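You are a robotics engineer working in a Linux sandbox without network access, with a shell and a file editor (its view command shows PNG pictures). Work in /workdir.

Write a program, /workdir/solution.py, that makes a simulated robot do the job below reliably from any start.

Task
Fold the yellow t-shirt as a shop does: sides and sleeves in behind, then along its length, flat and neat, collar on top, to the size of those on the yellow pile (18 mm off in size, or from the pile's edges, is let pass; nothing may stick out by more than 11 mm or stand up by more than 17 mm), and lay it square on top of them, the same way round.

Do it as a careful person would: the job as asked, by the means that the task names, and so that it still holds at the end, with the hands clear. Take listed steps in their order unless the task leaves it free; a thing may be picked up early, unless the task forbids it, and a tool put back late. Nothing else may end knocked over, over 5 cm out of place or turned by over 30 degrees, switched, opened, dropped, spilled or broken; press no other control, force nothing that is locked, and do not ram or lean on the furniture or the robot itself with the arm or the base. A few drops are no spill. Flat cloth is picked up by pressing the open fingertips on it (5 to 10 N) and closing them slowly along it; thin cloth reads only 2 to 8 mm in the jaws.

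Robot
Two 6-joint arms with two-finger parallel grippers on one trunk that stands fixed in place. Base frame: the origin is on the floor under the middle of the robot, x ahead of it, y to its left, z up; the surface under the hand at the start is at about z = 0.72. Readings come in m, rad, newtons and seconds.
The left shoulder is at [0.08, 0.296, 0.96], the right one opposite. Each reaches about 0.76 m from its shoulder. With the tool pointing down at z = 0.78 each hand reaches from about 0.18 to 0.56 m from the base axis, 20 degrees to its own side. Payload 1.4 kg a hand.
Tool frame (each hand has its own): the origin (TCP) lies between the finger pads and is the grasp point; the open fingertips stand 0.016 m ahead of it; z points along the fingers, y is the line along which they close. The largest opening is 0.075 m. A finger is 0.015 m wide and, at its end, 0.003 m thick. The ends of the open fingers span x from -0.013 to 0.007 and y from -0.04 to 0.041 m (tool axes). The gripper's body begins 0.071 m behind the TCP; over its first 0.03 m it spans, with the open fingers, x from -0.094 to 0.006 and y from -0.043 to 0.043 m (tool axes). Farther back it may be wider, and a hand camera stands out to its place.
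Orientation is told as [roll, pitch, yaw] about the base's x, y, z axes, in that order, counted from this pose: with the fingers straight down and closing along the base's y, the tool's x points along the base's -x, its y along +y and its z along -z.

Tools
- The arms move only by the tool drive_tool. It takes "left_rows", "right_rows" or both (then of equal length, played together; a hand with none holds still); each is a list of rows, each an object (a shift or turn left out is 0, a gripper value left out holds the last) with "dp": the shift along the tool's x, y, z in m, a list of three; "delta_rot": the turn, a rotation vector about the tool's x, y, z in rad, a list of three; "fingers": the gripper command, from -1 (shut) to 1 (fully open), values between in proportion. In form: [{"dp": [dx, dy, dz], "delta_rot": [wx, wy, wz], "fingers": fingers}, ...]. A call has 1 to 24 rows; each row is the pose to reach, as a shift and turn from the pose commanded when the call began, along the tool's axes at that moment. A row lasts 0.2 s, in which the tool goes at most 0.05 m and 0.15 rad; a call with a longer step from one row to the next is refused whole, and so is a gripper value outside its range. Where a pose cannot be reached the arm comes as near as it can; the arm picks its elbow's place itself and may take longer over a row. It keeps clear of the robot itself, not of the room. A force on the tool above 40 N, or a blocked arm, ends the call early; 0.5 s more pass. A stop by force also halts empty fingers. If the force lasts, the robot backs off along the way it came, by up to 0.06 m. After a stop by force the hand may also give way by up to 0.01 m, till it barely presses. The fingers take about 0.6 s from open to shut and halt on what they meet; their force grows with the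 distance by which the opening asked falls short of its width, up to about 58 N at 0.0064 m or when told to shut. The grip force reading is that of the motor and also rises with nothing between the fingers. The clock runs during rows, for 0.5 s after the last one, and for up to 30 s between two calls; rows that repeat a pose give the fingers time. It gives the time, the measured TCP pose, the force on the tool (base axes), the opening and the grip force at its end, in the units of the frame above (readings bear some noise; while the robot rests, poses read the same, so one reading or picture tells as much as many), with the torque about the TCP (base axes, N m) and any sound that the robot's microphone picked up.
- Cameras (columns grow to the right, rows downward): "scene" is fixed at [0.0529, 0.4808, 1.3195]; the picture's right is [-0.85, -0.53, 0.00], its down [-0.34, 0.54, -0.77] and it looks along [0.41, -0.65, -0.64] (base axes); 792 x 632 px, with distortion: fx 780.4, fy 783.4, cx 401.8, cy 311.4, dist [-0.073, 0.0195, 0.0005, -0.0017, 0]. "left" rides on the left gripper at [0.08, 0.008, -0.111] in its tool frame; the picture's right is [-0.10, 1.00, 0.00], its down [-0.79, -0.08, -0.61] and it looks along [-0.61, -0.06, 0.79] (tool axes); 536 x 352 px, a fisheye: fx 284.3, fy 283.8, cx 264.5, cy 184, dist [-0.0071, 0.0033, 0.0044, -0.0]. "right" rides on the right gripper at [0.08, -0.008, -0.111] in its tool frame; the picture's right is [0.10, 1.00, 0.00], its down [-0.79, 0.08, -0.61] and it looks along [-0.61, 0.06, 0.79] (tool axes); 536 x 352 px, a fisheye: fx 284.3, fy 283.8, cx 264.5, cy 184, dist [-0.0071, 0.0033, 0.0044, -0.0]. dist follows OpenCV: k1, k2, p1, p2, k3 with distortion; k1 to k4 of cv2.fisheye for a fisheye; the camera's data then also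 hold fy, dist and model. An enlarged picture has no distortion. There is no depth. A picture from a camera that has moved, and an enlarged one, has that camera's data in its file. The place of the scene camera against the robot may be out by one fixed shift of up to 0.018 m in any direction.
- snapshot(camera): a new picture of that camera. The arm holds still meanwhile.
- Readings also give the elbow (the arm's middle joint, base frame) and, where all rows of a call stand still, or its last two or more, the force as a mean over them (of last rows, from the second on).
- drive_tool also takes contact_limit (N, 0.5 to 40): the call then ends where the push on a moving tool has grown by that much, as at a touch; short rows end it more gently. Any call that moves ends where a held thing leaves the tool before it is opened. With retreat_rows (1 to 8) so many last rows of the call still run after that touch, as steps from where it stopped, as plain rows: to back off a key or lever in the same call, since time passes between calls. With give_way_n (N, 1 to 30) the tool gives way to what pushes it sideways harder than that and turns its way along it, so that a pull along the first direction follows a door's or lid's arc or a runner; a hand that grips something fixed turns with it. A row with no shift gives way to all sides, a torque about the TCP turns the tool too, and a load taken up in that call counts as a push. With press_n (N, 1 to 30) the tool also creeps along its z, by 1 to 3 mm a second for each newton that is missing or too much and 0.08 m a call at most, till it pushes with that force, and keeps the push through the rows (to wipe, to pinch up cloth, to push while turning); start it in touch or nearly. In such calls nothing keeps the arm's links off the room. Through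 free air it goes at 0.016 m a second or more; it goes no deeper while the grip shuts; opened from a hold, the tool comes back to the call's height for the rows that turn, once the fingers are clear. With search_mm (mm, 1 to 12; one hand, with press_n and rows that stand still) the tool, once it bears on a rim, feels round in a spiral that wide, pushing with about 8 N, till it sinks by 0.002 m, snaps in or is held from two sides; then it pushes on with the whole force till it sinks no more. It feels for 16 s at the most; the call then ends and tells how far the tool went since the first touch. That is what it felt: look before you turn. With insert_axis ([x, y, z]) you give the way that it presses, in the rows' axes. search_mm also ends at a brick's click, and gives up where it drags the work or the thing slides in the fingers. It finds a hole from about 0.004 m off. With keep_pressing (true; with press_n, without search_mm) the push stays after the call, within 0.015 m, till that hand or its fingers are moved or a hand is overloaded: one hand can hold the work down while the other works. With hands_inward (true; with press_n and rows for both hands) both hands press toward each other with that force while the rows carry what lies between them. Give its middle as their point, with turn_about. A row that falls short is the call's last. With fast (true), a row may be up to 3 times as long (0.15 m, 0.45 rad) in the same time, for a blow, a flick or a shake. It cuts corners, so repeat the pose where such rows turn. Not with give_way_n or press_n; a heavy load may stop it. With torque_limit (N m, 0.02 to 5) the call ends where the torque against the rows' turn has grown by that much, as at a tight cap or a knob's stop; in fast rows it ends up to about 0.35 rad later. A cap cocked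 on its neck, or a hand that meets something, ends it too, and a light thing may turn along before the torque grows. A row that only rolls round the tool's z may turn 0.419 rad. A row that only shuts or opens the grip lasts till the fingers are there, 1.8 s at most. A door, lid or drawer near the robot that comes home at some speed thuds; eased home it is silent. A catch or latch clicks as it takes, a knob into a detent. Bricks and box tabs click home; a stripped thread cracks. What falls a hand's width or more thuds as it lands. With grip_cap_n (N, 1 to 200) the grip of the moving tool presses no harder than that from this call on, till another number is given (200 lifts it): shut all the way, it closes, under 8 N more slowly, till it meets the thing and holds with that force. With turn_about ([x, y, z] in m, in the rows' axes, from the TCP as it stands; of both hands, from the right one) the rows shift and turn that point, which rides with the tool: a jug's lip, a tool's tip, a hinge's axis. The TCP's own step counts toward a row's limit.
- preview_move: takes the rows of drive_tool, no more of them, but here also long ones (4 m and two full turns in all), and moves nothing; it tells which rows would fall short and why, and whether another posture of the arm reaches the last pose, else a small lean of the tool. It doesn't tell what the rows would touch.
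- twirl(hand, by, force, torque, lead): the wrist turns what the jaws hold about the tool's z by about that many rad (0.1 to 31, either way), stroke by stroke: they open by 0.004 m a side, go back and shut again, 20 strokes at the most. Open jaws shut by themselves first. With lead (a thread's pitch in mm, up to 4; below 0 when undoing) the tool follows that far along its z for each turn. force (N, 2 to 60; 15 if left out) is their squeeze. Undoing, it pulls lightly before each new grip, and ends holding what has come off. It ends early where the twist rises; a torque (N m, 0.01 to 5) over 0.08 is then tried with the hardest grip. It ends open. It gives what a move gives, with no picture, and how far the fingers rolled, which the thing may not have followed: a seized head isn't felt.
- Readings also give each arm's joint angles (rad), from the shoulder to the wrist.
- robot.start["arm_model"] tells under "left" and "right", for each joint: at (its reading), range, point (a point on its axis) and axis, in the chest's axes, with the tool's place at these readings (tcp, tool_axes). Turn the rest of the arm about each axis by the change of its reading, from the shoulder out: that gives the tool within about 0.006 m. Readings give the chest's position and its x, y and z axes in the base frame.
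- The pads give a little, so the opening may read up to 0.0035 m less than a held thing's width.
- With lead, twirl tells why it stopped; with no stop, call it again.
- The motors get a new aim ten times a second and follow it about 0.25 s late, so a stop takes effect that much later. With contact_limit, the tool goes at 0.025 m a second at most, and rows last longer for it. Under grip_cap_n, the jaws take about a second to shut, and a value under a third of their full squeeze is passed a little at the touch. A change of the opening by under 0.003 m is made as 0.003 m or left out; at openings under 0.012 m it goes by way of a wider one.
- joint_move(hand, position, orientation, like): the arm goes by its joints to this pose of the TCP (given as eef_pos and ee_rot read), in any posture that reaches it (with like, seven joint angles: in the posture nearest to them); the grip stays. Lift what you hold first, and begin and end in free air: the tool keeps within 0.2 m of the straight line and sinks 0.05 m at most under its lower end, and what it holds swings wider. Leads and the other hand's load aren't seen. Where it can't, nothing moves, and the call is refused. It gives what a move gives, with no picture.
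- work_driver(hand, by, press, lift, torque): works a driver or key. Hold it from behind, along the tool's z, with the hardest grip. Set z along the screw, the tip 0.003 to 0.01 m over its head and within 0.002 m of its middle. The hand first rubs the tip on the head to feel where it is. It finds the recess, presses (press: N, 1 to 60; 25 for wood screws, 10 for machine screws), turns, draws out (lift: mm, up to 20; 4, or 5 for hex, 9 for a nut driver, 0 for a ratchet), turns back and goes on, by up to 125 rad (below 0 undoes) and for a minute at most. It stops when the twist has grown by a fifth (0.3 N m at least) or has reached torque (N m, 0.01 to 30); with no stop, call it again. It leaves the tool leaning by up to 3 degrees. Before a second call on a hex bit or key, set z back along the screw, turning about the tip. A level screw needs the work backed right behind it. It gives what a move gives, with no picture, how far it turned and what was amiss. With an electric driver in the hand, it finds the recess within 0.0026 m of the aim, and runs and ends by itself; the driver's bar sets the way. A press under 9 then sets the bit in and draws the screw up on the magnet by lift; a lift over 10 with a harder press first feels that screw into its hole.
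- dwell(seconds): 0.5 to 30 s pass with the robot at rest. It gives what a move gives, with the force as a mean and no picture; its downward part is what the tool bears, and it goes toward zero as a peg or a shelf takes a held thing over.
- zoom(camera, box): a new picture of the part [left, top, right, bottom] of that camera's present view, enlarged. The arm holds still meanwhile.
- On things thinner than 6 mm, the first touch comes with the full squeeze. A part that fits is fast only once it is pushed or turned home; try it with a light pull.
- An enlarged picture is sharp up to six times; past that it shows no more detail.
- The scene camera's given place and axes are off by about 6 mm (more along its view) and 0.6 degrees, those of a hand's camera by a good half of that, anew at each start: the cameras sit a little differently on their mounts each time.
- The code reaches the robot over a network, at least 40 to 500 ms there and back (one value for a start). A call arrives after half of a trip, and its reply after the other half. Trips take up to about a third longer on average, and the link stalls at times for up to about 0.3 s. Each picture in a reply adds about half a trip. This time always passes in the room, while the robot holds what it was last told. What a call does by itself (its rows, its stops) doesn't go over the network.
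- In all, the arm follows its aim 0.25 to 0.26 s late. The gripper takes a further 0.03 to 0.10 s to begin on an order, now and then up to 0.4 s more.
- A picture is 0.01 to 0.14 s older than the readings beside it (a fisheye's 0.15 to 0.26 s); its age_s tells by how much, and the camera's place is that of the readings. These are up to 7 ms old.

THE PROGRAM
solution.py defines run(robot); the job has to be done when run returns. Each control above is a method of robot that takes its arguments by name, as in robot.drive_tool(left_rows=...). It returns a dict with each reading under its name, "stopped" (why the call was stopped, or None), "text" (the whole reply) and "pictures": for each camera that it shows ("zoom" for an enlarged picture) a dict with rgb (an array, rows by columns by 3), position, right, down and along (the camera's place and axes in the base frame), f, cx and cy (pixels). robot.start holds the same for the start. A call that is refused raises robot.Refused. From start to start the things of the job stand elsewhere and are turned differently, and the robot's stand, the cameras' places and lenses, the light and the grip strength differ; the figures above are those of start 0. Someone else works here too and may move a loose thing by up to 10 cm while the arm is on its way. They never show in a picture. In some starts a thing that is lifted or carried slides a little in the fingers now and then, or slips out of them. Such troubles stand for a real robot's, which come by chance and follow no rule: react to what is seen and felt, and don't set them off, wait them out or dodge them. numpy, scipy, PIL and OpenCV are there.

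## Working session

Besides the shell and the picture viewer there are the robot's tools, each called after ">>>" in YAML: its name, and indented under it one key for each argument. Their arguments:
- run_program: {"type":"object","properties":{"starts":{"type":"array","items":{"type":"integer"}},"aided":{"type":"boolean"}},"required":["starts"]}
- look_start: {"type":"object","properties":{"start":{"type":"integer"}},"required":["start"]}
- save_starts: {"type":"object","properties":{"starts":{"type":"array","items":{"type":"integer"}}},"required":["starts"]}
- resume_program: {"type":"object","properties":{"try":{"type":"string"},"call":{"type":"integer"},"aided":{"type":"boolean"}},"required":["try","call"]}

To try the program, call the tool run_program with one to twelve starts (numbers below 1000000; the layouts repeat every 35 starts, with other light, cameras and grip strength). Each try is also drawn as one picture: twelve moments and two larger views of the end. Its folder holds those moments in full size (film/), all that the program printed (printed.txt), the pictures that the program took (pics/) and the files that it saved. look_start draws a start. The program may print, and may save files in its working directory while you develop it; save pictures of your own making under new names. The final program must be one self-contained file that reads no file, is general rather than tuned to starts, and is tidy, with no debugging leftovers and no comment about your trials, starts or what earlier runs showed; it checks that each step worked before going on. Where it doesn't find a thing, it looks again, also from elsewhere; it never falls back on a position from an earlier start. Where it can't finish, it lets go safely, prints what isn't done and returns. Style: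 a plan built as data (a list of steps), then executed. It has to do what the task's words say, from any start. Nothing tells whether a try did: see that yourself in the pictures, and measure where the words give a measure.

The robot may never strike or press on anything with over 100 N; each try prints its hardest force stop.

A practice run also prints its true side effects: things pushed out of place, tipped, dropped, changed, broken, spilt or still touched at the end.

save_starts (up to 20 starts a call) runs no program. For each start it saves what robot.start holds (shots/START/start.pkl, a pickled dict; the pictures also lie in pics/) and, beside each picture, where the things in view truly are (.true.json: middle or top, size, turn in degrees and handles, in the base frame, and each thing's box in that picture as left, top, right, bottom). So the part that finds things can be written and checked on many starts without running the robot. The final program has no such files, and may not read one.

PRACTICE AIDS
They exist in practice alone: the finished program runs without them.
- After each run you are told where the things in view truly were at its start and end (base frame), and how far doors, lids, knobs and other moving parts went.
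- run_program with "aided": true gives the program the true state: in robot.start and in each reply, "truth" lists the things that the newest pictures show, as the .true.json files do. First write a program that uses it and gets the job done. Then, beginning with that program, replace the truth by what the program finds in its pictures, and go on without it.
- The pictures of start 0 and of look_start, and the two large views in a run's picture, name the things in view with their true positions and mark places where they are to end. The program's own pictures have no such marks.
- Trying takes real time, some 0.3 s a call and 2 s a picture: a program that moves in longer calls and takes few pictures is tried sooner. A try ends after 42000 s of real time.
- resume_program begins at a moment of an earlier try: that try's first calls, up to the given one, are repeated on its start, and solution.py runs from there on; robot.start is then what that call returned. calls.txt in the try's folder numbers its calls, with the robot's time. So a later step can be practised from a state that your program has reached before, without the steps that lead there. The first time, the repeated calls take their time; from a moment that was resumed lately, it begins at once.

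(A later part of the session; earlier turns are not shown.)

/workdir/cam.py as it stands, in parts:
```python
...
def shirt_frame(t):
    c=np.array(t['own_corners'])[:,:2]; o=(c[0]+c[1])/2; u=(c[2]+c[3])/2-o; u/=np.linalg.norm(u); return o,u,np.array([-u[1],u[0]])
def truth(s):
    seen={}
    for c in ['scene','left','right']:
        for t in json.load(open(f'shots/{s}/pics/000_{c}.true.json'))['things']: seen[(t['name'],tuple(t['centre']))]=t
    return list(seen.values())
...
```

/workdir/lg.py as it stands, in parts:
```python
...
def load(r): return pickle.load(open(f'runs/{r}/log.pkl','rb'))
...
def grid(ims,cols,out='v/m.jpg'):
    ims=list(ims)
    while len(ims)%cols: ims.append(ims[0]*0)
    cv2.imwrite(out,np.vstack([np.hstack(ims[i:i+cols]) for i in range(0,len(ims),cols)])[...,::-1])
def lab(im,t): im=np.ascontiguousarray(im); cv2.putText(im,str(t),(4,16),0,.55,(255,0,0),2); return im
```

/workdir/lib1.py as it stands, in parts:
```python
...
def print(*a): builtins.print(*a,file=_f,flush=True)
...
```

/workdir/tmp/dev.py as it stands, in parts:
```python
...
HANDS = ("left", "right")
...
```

```bash
cd /workdir && cat off.py lg.py p3.py; cat > w1.py <<'E'
from r2 import *
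L=load('014_start44'); ims=[]
I=[i for i,d in enumerate(L) if d['tag'].startswith('snap') and next(iter(d['pictures'])) in HANDS]
for i in I[:2]+I[5:7]: ims.append(lab(next(iter(L[i]['pictures'].values()))['rgb'].copy(),f'{i} {L[i]["tag"][5:40]}'))
L=load('014_start35')
I=[i for i,d in enumerate(L) if d['tag'].startswith('snap') and next(iter(d['pictures'])) in HANDS and 'fold_onto' in d['tag']]
for i in I[:8]: ims.append(lab(next(iter(L[i]['pictures'].values()))['rgb'].copy(),f'{i} {L[i]["tag"][5:40]}'))
grid(ims,3)
E
python w1.py
```

```text
"""offline helpers: run the program's own vision on logged pictures"""
import pickle,numpy as np,cv2,glob,time
from lg import load,snaps,after,sh,grid,lab
exec(''.join(open(f'/workdir/src/{f}.py').read() for f in('a_geom','b_vision','c_shapes')))
np.set_printoptions(precision=1,suppress=True,linewidth=200)
def arms(L): return {h:Arm(h,L[0]) for h in HANDS}
def pic(A,d,h=None):
    h=h or next(iter(d['pictures'])); A[h].read(d); return Picture(d['pictures'][h],A[h])
def pics(A,L,tag,k=0,hands=HANDS):
    i=[j for j,d in enumerate(L) if d['tag']==tag][k]+1; out=[]
    while i<len(L) and L[i]['tag'].startswith('snap'):
        if next(iter(L[i]['pictures'])) in hands: out.append(pic(A,L[i])); out[-1].truth=L[i].get('truth')
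        i+=1
    return out
def tshirt(P):
    t=next(x for p in P for x in p.truth if 'neck' in x); return t
def flat_truth(t):
    c=np.array(t['own_corners'])[:,:2]; o=(c[0]+c[1])/2; hd=bearing(np.array(t['neck'][:2])-o); return Thing(SHIRT,o-unit(hd)*HEM,hd)
def pile_truth(P):
    t=max((x for p in P for x in p.truth if x['name'].startswith('folded')),key=lambda x:x['centre'][2]); return np.array(t['centre'][:2]),t['yaw']+90
def calibrate(A,L,truth=False):
    P=pics(A,L,'look',0)+pics(A,L,'look',1)
    g=flat_truth(tshirt(P)) if truth else search(P,SHIRT,(.3,.65,-.2,.3),np.arange(-30,31,5))
    t=fit(P,g,1e-4 if truth else .05,ERROR_SPREAD,(.06,.045,.03,.018,.01,.008))
    for h in HANDS: A[h].usual_error=A[h].error=np.mean([p.error for p in P if p.arm.hand==h],0)
    return t,g,P
def draw(p,t,txt=''):
    im=np.ascontiguousarray(np.clip(p.image*215,0,255).astype(np.uint8)); X,N=t.outline(); ok,uv,_=p.edges(X,N,.008)
    for q,k in zip(p.pixels(X),ok): cv2.circle(im,tuple(int(x) for x in np.clip(q,-999,999)),2,(0,0,255) if k else (255,0,0),-1)
    return lab(im,txt)
def topview(p,place,hd,z,ur=.17,vr=.17,res=.001):
    U,V=np.meshgrid(np.arange(ur,-ur,-res),np.arange(vr,-vr,-res),indexing='ij'); X=np.dstack([place+U[...,None]*unit(hd)+V[...,None]*unit(hd+90),U*0+z])
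    return cv2.remap(p.image,p.pixels(X).astype(np.float32),None,cv2.INTER_LINEAR)
RUNS=[r[5:] for r in sorted(glob.glob('runs/013_*')+glob.glob('runs/010_*'))]
import pickle,numpy as np,cv2
from cam import *
def load(r): return pickle.load(open(f'runs/{r}/log.pkl','rb'))
def snaps(L,cam): return [(i,d) for i,d in enumerate(L) if d['tag'].startswith('snap') and cam in d['pictures']]
def after(L,tag,cam,k=0):
    i=[j for j,d in enumerate(L) if d['tag']==tag][k]
    return next(d for j,d in snaps(L,cam) if j>i)
def sh(d): return next((t for t in d['truth'] if 'neck' in t),None)
def grid(ims,cols,out='v/m.jpg'):
    ims=list(ims)
    while len(ims)%cols: ims.append(ims[0]*0)
    cv2.imwrite(out,np.vstack([np.hstack(ims[i:i+cols]) for i in range(0,len(ims),cols)])[...,::-1])
def lab(im,t): im=np.ascontiguousarray(im); cv2.putText(im,str(t),(4,16),0,.55,(255,0,0),2); return im
def prev(b,P):
    a={}
    for h,path in P.items():
        p0,Rc=b.pose(h); a[h+'_rows']=[{'dp':list(map(float,Rc.T@(p-p0))),'delta_rot':list(map(float,lg(Rc.T@R)))} for p,R,f in path]
    try: return b.r.preview_move(**a)['text'].replace('\n',' ')
    except b.r.Refused as e: return 'REF '+str(e)
def run(robot):
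    b=Bot(robot); ch={h:Chain(robot.start['arm_model'][h]) for h in H}
    b.play(bar3(ch,[[.38,.1,.87,0,5,.3,25,25]]))
    for tl,tr in ((10,10),(15,15),(20,20),(25,25),(30,10),(35,5),(30,20)):
        print('P span',tl,tr,prev(b,bar3(ch,[[.43,.115,.735,0,0,sp,tl,tr] for sp in np.arange(.24,.115,-.01)])))
    for yp in (-.14,-.19,-.24):
        for pp in (-12,0,12):
            for tl,tr in ((25,20),(35,10)):
                c=np.array([.385,yp]); d=unit(pp); W=lambda s,h,l,t=0:[*(c+d*s),.782+h,pp,l,.165,tl+t,tr]
                print('P lay',yp,pp,tl,tr,prev(b,bar3(ch,spline([[.43,.115,.735,0,0,.165,tl,tr],[.43,.1,.9,0,12,.165,tl,tr],[.45,.03,1.06,0,35,.165,tl,tr],W(.135,.29,45,5),W(.128,.245,42,5),W(0,.125,28),W(-.09,.045,20),W(-.118,.022,20)],24))))
```

View /workdir/v/m.jpg

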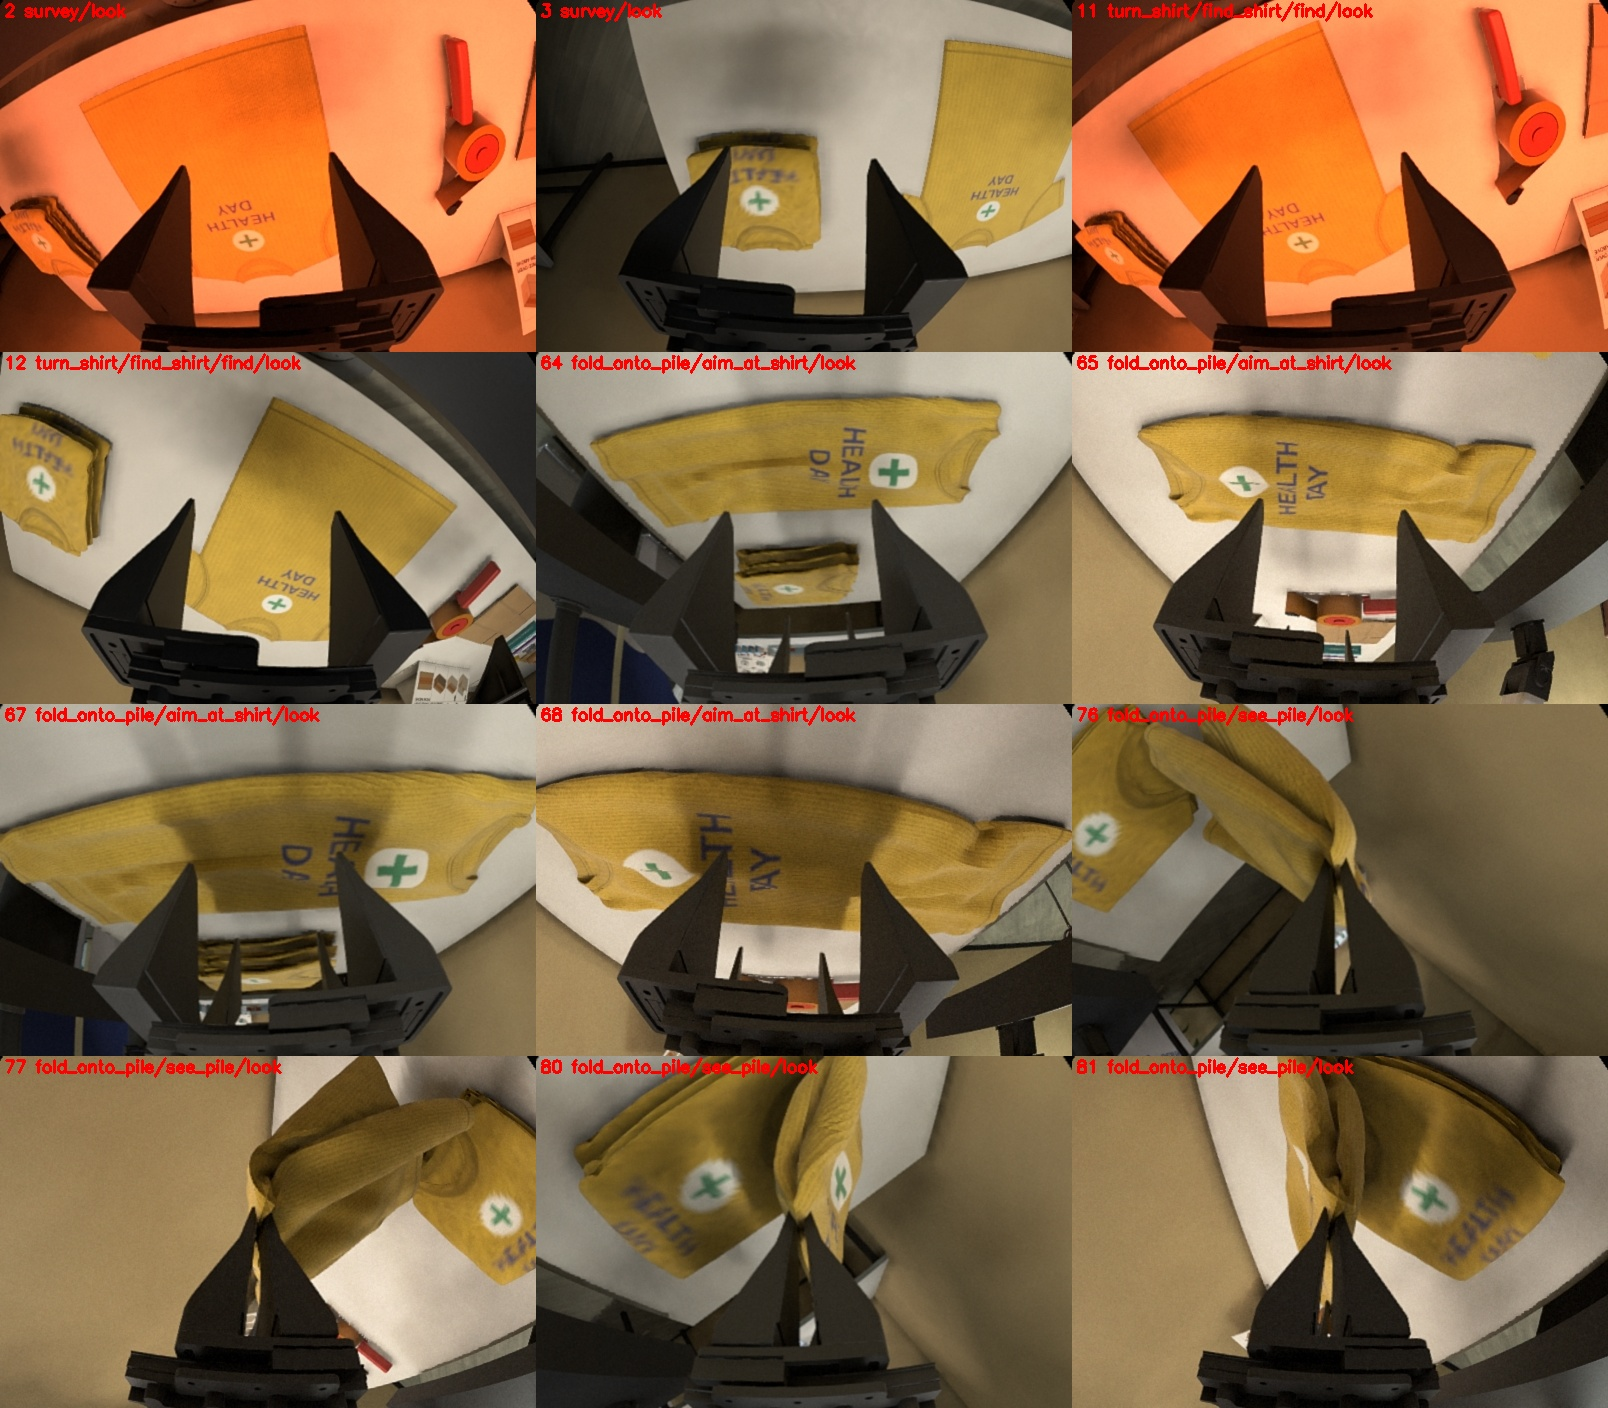

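```bash
cd /workdir && grep -v TRUTH runs/014_start35/log.txt | cut -c1-130 | sed -n '8,95p'; python - <<'E'
from cam import *
for s in range(35):
    T=truth(s); sh=next(t for t in T if 'neck' in t); o,u,v=shirt_frame(sh); c=o+u*.2435
    P=[t for t in T if t['name'].startswith('folded')]; tg=[t for t in T if 'tape' in t['name']]
    p=max(P,key=lambda t:t['centre'][2]) if P else None
    print(s,np.round(c,2),round(np.degrees(np.arctan2(u[1],u[0]))),p and (np.round(p['centre'][:2],2).tolist(),p['yaw']+90),tg and (np.round(np.array(tg[0]['centre'][:2])-c,2).tolist(),tg[0]['yaw']))
E
```

```text
  FIT 6 SHIRT [0.4501 0.0745] -4.1 [] 330 1.0 cpu 0.07
7 pile_is_seen/find_pile/find/move/follow 9 t=9.3 real=36 
      r [ 0.2909 -0.3418  0.9612] off [ 0.7 -0.2  1.2] F [-1.9, -0.9, -1.4] 0.075
  FIT 8 PILE [ 0.3359 -0.3501] -3.0 [] 60 1.0 cpu 0.01
10 turn_shirt/find_shirt/find/move/follow 11 t=12.9 real=51 
      l [0.2999 0.2447 0.9655] off [-0.1  0.2  0.5] F [-2.4, 1.2, -0.8] 0.075
      r [ 0.2811 -0.0992  0.9638] off [ 1.1  0.8 -1.2] F [-3.4, -3.2, -2.2] 0.075
  FIT 12 SHIRT [0.4541 0.0737] -3.7 [] 181 1.0 cpu 0.03
13 turn_shirt/turn/slide/move/follow 14 t=17.2 real=67 
      l [0.5703 0.237  0.7967] off [0.3 0.6 0.7] F [5.9, -1.2, 0.0] 0.05
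      r [ 0.3078 -0.0369  0.7985] off [ 1.2 -0.   2.5] F [1.0, -1.1, 1.4] 0.05
14 turn_shirt/turn/slide/press/move/follow 5 t=18.9 real=90 
      l [0.5716 0.235  0.727 ] off [ 1.6 -1.4  1. ] F [-2.9, 0.2, 2.0] 0.05
      r [ 0.3063 -0.0367  0.7253] off [-0.3  0.2 -0.7] F [-0.7, -1.0, 1.3] 0.05
15 turn_shirt/turn/slide/press 4 t=20.4 real=195 
      l [0.572  0.2352 0.7231] off [ 2.  -1.2 -2.9] F [2.8, -0.5, 6.8] 0.05
      r [ 0.306  -0.0365  0.723 ] off [-0.6  0.4 -3. ] F [-0.8, -2.4, 6.5] 0.05
16 turn_shirt/turn/slide/follow 12 t=23.6 real=420 
      l [0.4411 0.2761 0.7208] off [ 7.5 -0.9 -2.3] F [1.5, -0.1, 8.3] 0.05
      r [ 0.488  -0.1021  0.721 ] off [-8.4 -2.9 -2. ] F [-5.6, -2.0, 6.1] 0.05
17 turn_shirt/turn/slide/move/follow 5 t=25.3 real=460 
      l [0.4358 0.2756 0.7856] off [-5.3 -0.5 -5.2] F [1.9, 0.8, -1.8] 0.05
      r [ 0.492  -0.101   0.7833] off [ 3.9  1.1 -7.7] F [-1.8, -1.2, -0.9] 0.05
18 side_is_in_reach/find_shirt/find/move/follow 16 t=29.2 real=470 
      l [0.3005 0.258  0.9654] off [0.5 1.4 0.4] F [1.1, 0.6, -0.5] 0.075
      r [ 0.2827 -0.1007  0.9669] off [ 2.7 -0.7  1.9] F [1.6, 2.5, 0.4] 0.075
  FIT 20 SHIRT [0.4946 0.077 ] 47.6 [] 180 0.93 cpu 0.03
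22 fold_sides/aim_at_shirt/move/follow 15 t=34.0 real=488 
      l [0.5564 0.283  0.8011] off [-0.7 -3.2  1.1] F [5.7, 0.5, 0.3] 0.075
      r [ 0.2895 -0.0058  0.8012] off [-1.1 -0.4  1.2] F [0.3, -0.9, 2.1] 0.075
  FIT 24 SHIRT [0.4889 0.0925] 47.4 [] 108 0.92 cpu 0.03
25 fold_sides/aim_at_shirt/move/follow 4 t=36.1 real=496 
      l [0.5512 0.304  0.75  ] off [-0.6  2.5  0. ] F [0.6, -0.1, 0.4] 0.075
      r [0.2852 0.0102 0.7501] off [ 0.6 -0.4  0.1] F [-3.4, -3.4, 1.7] 0.075
  FIT 27 SHIRT [0.4868 0.0888] 47.4 [] 81 0.84 cpu 0.03
28 fold_sides/pinch/press/move/follow 3 t=38.1 real=520 
      l [0.5504 0.2979 0.7267] off [0.4 0.1 1.7] F [0.4, 0.3, 0.1] 0.0303
      r [0.2816 0.0074 0.7248] off [-1.   0.4 -0.2] F [-1.6, -1.8, 1.7] 0.0301
29 fold_sides/pinch/press 4 t=39.6 real=598 
      l [0.5497 0.2974 0.7219] off [-0.3 -0.4 -3.1] F [3.3, 1.0, 9.0] 0.0303
      r [0.2819 0.0074 0.7229] off [-0.7  0.3 -2.1] F [-0.7, -0.6, 6.2] 0.0299
30 fold_sides/pinch 4 t=55.5 real=1655 
      l [0.5497 0.2951 0.7215] off [-0.3 -2.6 -3.5] F [2.4, 1.5, 8.0] 0.0036
      r [0.2813 0.0068 0.7225] off [-1.2 -0.3 -2.5] F [-0.6, -1.0, 8.4] 0.0039
31 fold_sides/follow 4 t=57.0 real=1728 
      l [0.556  0.2964 0.7939] off [-0.8  2.1 -6.1] F [7.5, 0.2, -1.1] 0.0034
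      r [ 0.3014 -0.0054  0.7943] off [ 1.7  0.1 -5.7] F [-0.3, -1.6, -1.8] 0.0037
33 fold_sides/follow 16 t=61.3 real=2000 
      l [0.3488 0.2424 1.1275] off [-1.5 -1.4 -2.5] F [0.6, -1.2, 1.7] 0.0032
      r [ 0.3268 -0.1465  1.131 ] off [-2.9  4.1  1. ] F [0.8, 0.3, -1.8] 0.0036
35 fold_sides/follow 12 t=64.8 real=2150 
      l [0.5423 0.236  0.9228] off [2.2 2.1 2.8] F [-3.8, -0.4, -1.0] 0.0032
      r [ 0.5218 -0.1619  0.9252] off [ 2.4 -1.4  5.2] F [-4.0, -1.0, -0.5] 0.0036
37 fold_sides/follow 12 t=68.2 real=2319 
      l [0.3331 0.2417 0.7362] off [ 0.7 -3.1  2.2] F [-0.2, 0.7, 2.2] 0.0032
      r [ 0.3123 -0.1501  0.7342] off [ 0.6 -0.5  0.2] F [0.1, -0.5, 2.6] 0.0034
39 fold_sides/release/follow 5 t=70.3 real=2416 
      l [0.3115 0.2443 0.799 ] off [-1.6  2.6 -2.2] F [1.5, -0.2, 0.0] 0.0303
      r [ 0.291  -0.1531  0.7985] off [-1.3 -2.9 -0.7] F [1.3, 1.5, -1.7] 0.0304
40 sides_are_in/find_shirt/find/move/follow 24 t=75.8 real=2439 
      l [0.2989 0.2109 0.9657] off [-1.1 -1.5  0.7] F [-3.0, 0.7, -1.8] 0.0746
      r [ 0.2795 -0.1281  0.9652] off [-0.5 -0.5  0.2] F [-2.7, -1.9, -2.2] 0.075
  FIT 42 STRIP [0.4165 0.0455] 89.1 [  4.   5.  -2. -13. -15. -16.  -2.  -0.] 164 0.88 cpu 0.04
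44 turn_strip/turn/slide/move/follow 14 t=80.4 real=2458 
      l [0.3594 0.1619 0.8016] off [1.  0.4 0.6] F [-1.3, 0.6, 0.9] 0.0746
      r [ 0.4744 -0.0595  0.8017] off [-0.3  0.9  0.7] F [-4.2, -3.1, -0.1] 0.075
45 turn_strip/turn/slide/press/move/follow 5 t=82.1 real=2481 
      l [0.3594 0.1616 0.7319] off [1.  0.  0.9] F [-0.3, 0.2, 1.2] 0.0746
      r [ 0.4752 -0.0605  0.7303] off [ 0.5 -0.1 -0.7] F [-4.7, -2.6, 0.2] 0.075
46 turn_strip/turn/slide/press 4 t=83.6 real=2547 
      l [0.3587 0.1613 0.7255] off [ 0.3 -0.2 -5.5] F [0.0, 0.0, 4.7] 0.0746
      r [ 0.4749 -0.0605  0.7244] off [ 0.2 -0.  -6.6] F [-4.9, -3.1, 3.3] 0.075
47 turn_strip/turn/slide/follow 21 t=88.7 real=2858 
      l [0.5371 0.1697 0.7261] off [-13.8   3.6   0.6] F [-6.0, 1.2, 8.7] 0.0746
      r [0.3231 0.0651 0.725 ] off [3.4 2.2 0.6] F [-2.3, -4.6, 7.1] 0.075
48 turn_strip/turn/slide/move/follow 5 t=90.4 real=2928 
      l [0.5473 0.167  0.7884] off [10.2 -2.7 -7.7] F [3.4, -0.7, 0.1] 0.0746
      r [0.3222 0.0627 0.7888] off [-0.9 -2.4 -6.2] F [0.2, 0.4, -1.1] 0.075
49 strip_is_ahead/find_shirt/find/move/follow 17 t=94.6 real=2941 
      l [0.2998 0.286  0.9668] off [-0.2  1.   1.8] F [2.1, -0.9, 0.2] 0.0746
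      r [ 0.2799 -0.0984  0.9663] off [-0.1  1.6  1.3] F [-0.4, 1.3, -0.8] 0.075
  FIT 51 STRIP [0.4314 0.1082] -1.2 [  8.   1.  -3.  -8. -14.  -3.  -4.   5.] 158 0.87 cpu 0.02
53 fetch_pile/find_pile/find/move/follow 11 t=98.4 real=2959 
      r [ 0.2875 -0.3486  0.9607] off [ 1.5 -1.1  0.7] F [-3.4, 0.3, -0.9] 0.075
  FIT 54 PILE [ 0.3379 -0.3484] -3.1 [] 59 1.0 cpu 0.01
55 fetch_pile/slide/move/follow 7 t=100.9 real=2967 
      r [ 0.3373 -0.3487  0.8501] off [-0.6 -0.3  2.1] F [0.1, 0.3, 0.7] 0.075
56 fetch_pile/slide/press/move/follow 5 t=102.7 real=2977 
0 [0.45 0.07] -4 ([0.34, -0.34], -3.0) ([-0.09, 0.44], 10.0)
1 [0.44 0.  ] -6 ([0.44, -0.46], -5.0) ([-0.08, 0.41], 10.0)
2 [0.46 0.04] 6 ([0.42, -0.41], -5.0) []
3 [ 0.49 -0.07] -8 ([0.48, -0.55], 2.0) ([-0.08, 0.44], 10.0)
4 [0.42 0.06] 0 ([0.31, -0.4], 0.0) ([-0.05, 0.4], 10.0)
5 [ 0.4  -0.01] -1 ([0.33, -0.4], 14.0) ([-0.04, 0.47], 10.0)
6 [0.42 0.1 ] 0 ([0.47, -0.38], 5.0) []
7 [0.5  0.12] -3 ([0.4, -0.29], -6.0) ([-0.09, 0.44], 10.0)
8 [0.52 0.09] -1 ([0.35, -0.37], 3.0) ([-0.11, 0.42], 10.0)
9 [0.49 0.09] 3 None ([-0.07, 0.42], 10.0)
10 [ 0.48 -0.  ] 3 ([0.42, -0.48], -1.0) ([-0.12, 0.42], 10.0)
11 [0.45 0.03] -9 ([0.36, -0.45], -1.0) ([-0.09, 0.44], 10.0)
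12 [ 0.46 -0.03] 3 ([0.44, -0.47], 9.0) []
13 [ 0.46 -0.07] -3 ([0.34, -0.51], 14.0) ([-0.09, 0.43], 10.0)
14 [0.45 0.06] 2 ([0.34, -0.34], -2.0) ([-0.09, 0.45], 10.0)
15 [ 0.46 -0.07] -2 ([0.33, -0.5], -2.0) ([-0.09, 0.43], 10.0)
16 [0.44 0.09] 0 ([0.36, -0.31], 16.0) ([-0.08, 0.47], 10.0)
17 [0.43 0.06] 4 ([0.32, -0.45], -4.0) ([-0.07, 0.4], 10.0)
18 [0.45 0.05] -2 ([0.33, -0.4], -4.0) ([-0.09, 0.41], 10.0)
19 [ 0.4 -0. ] 2 ([0.35, -0.45], 14.0) ([-0.04, 0.42], 10.0)
20 [0.45 0.04] 9 ([0.37, -0.45], 2.0) ([-0.09, 0.42], 10.0)
21 [0.45 0.1 ] -3 ([0.43, -0.38], 3.0) ([-0.09, 0.42], 10.0)
22 [0.47 0.02] -4 ([0.32, -0.38], -10.0) ([-0.1, 0.44], 10.0)
23 [0.46 0.05] 1 ([0.35, -0.4], 11.0) ([-0.1, 0.42], 10.0)
24 [0.43 0.09] 3 ([0.36, -0.35], -14.0) ([-0.06, 0.42], 10.0)
25 [0.44 0.02] 6 ([0.36, -0.4], 8.0) []
26 [0.46 0.15] 1 ([0.48, -0.34], 4.0) ([-0.05, 0.41], 10.0)
27 [0.46 0.03] -2 ([0.38, -0.42], -3.0) ([-0.09, 0.44], 10.0)
28 [0.47 0.04] -7 ([0.31, -0.41], -6.0) ([-0.11, 0.42], 10.0)
29 [0.41 0.08] 3 None ([-0.05, 0.43], 10.0)
30 [ 0.46 -0.04] -4 ([0.4, -0.44], -16.0) []
31 [0.51 0.09] 6 ([0.37, -0.31], -5.0) ([-0.09, 0.42], 10.0)
32 [0.43 0.04] 6 ([0.32, -0.37], -7.0) ([-0.07, 0.43], 10.0)
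33 [0.48 0.1 ] -5 ([0.35, -0.33], 3.0) ([-0.06, 0.41], 10.0)
34 [0.42 0.1 ] 2 ([0.32, -0.33], -6.0) ([-0.06, 0.42], 10.0)
```

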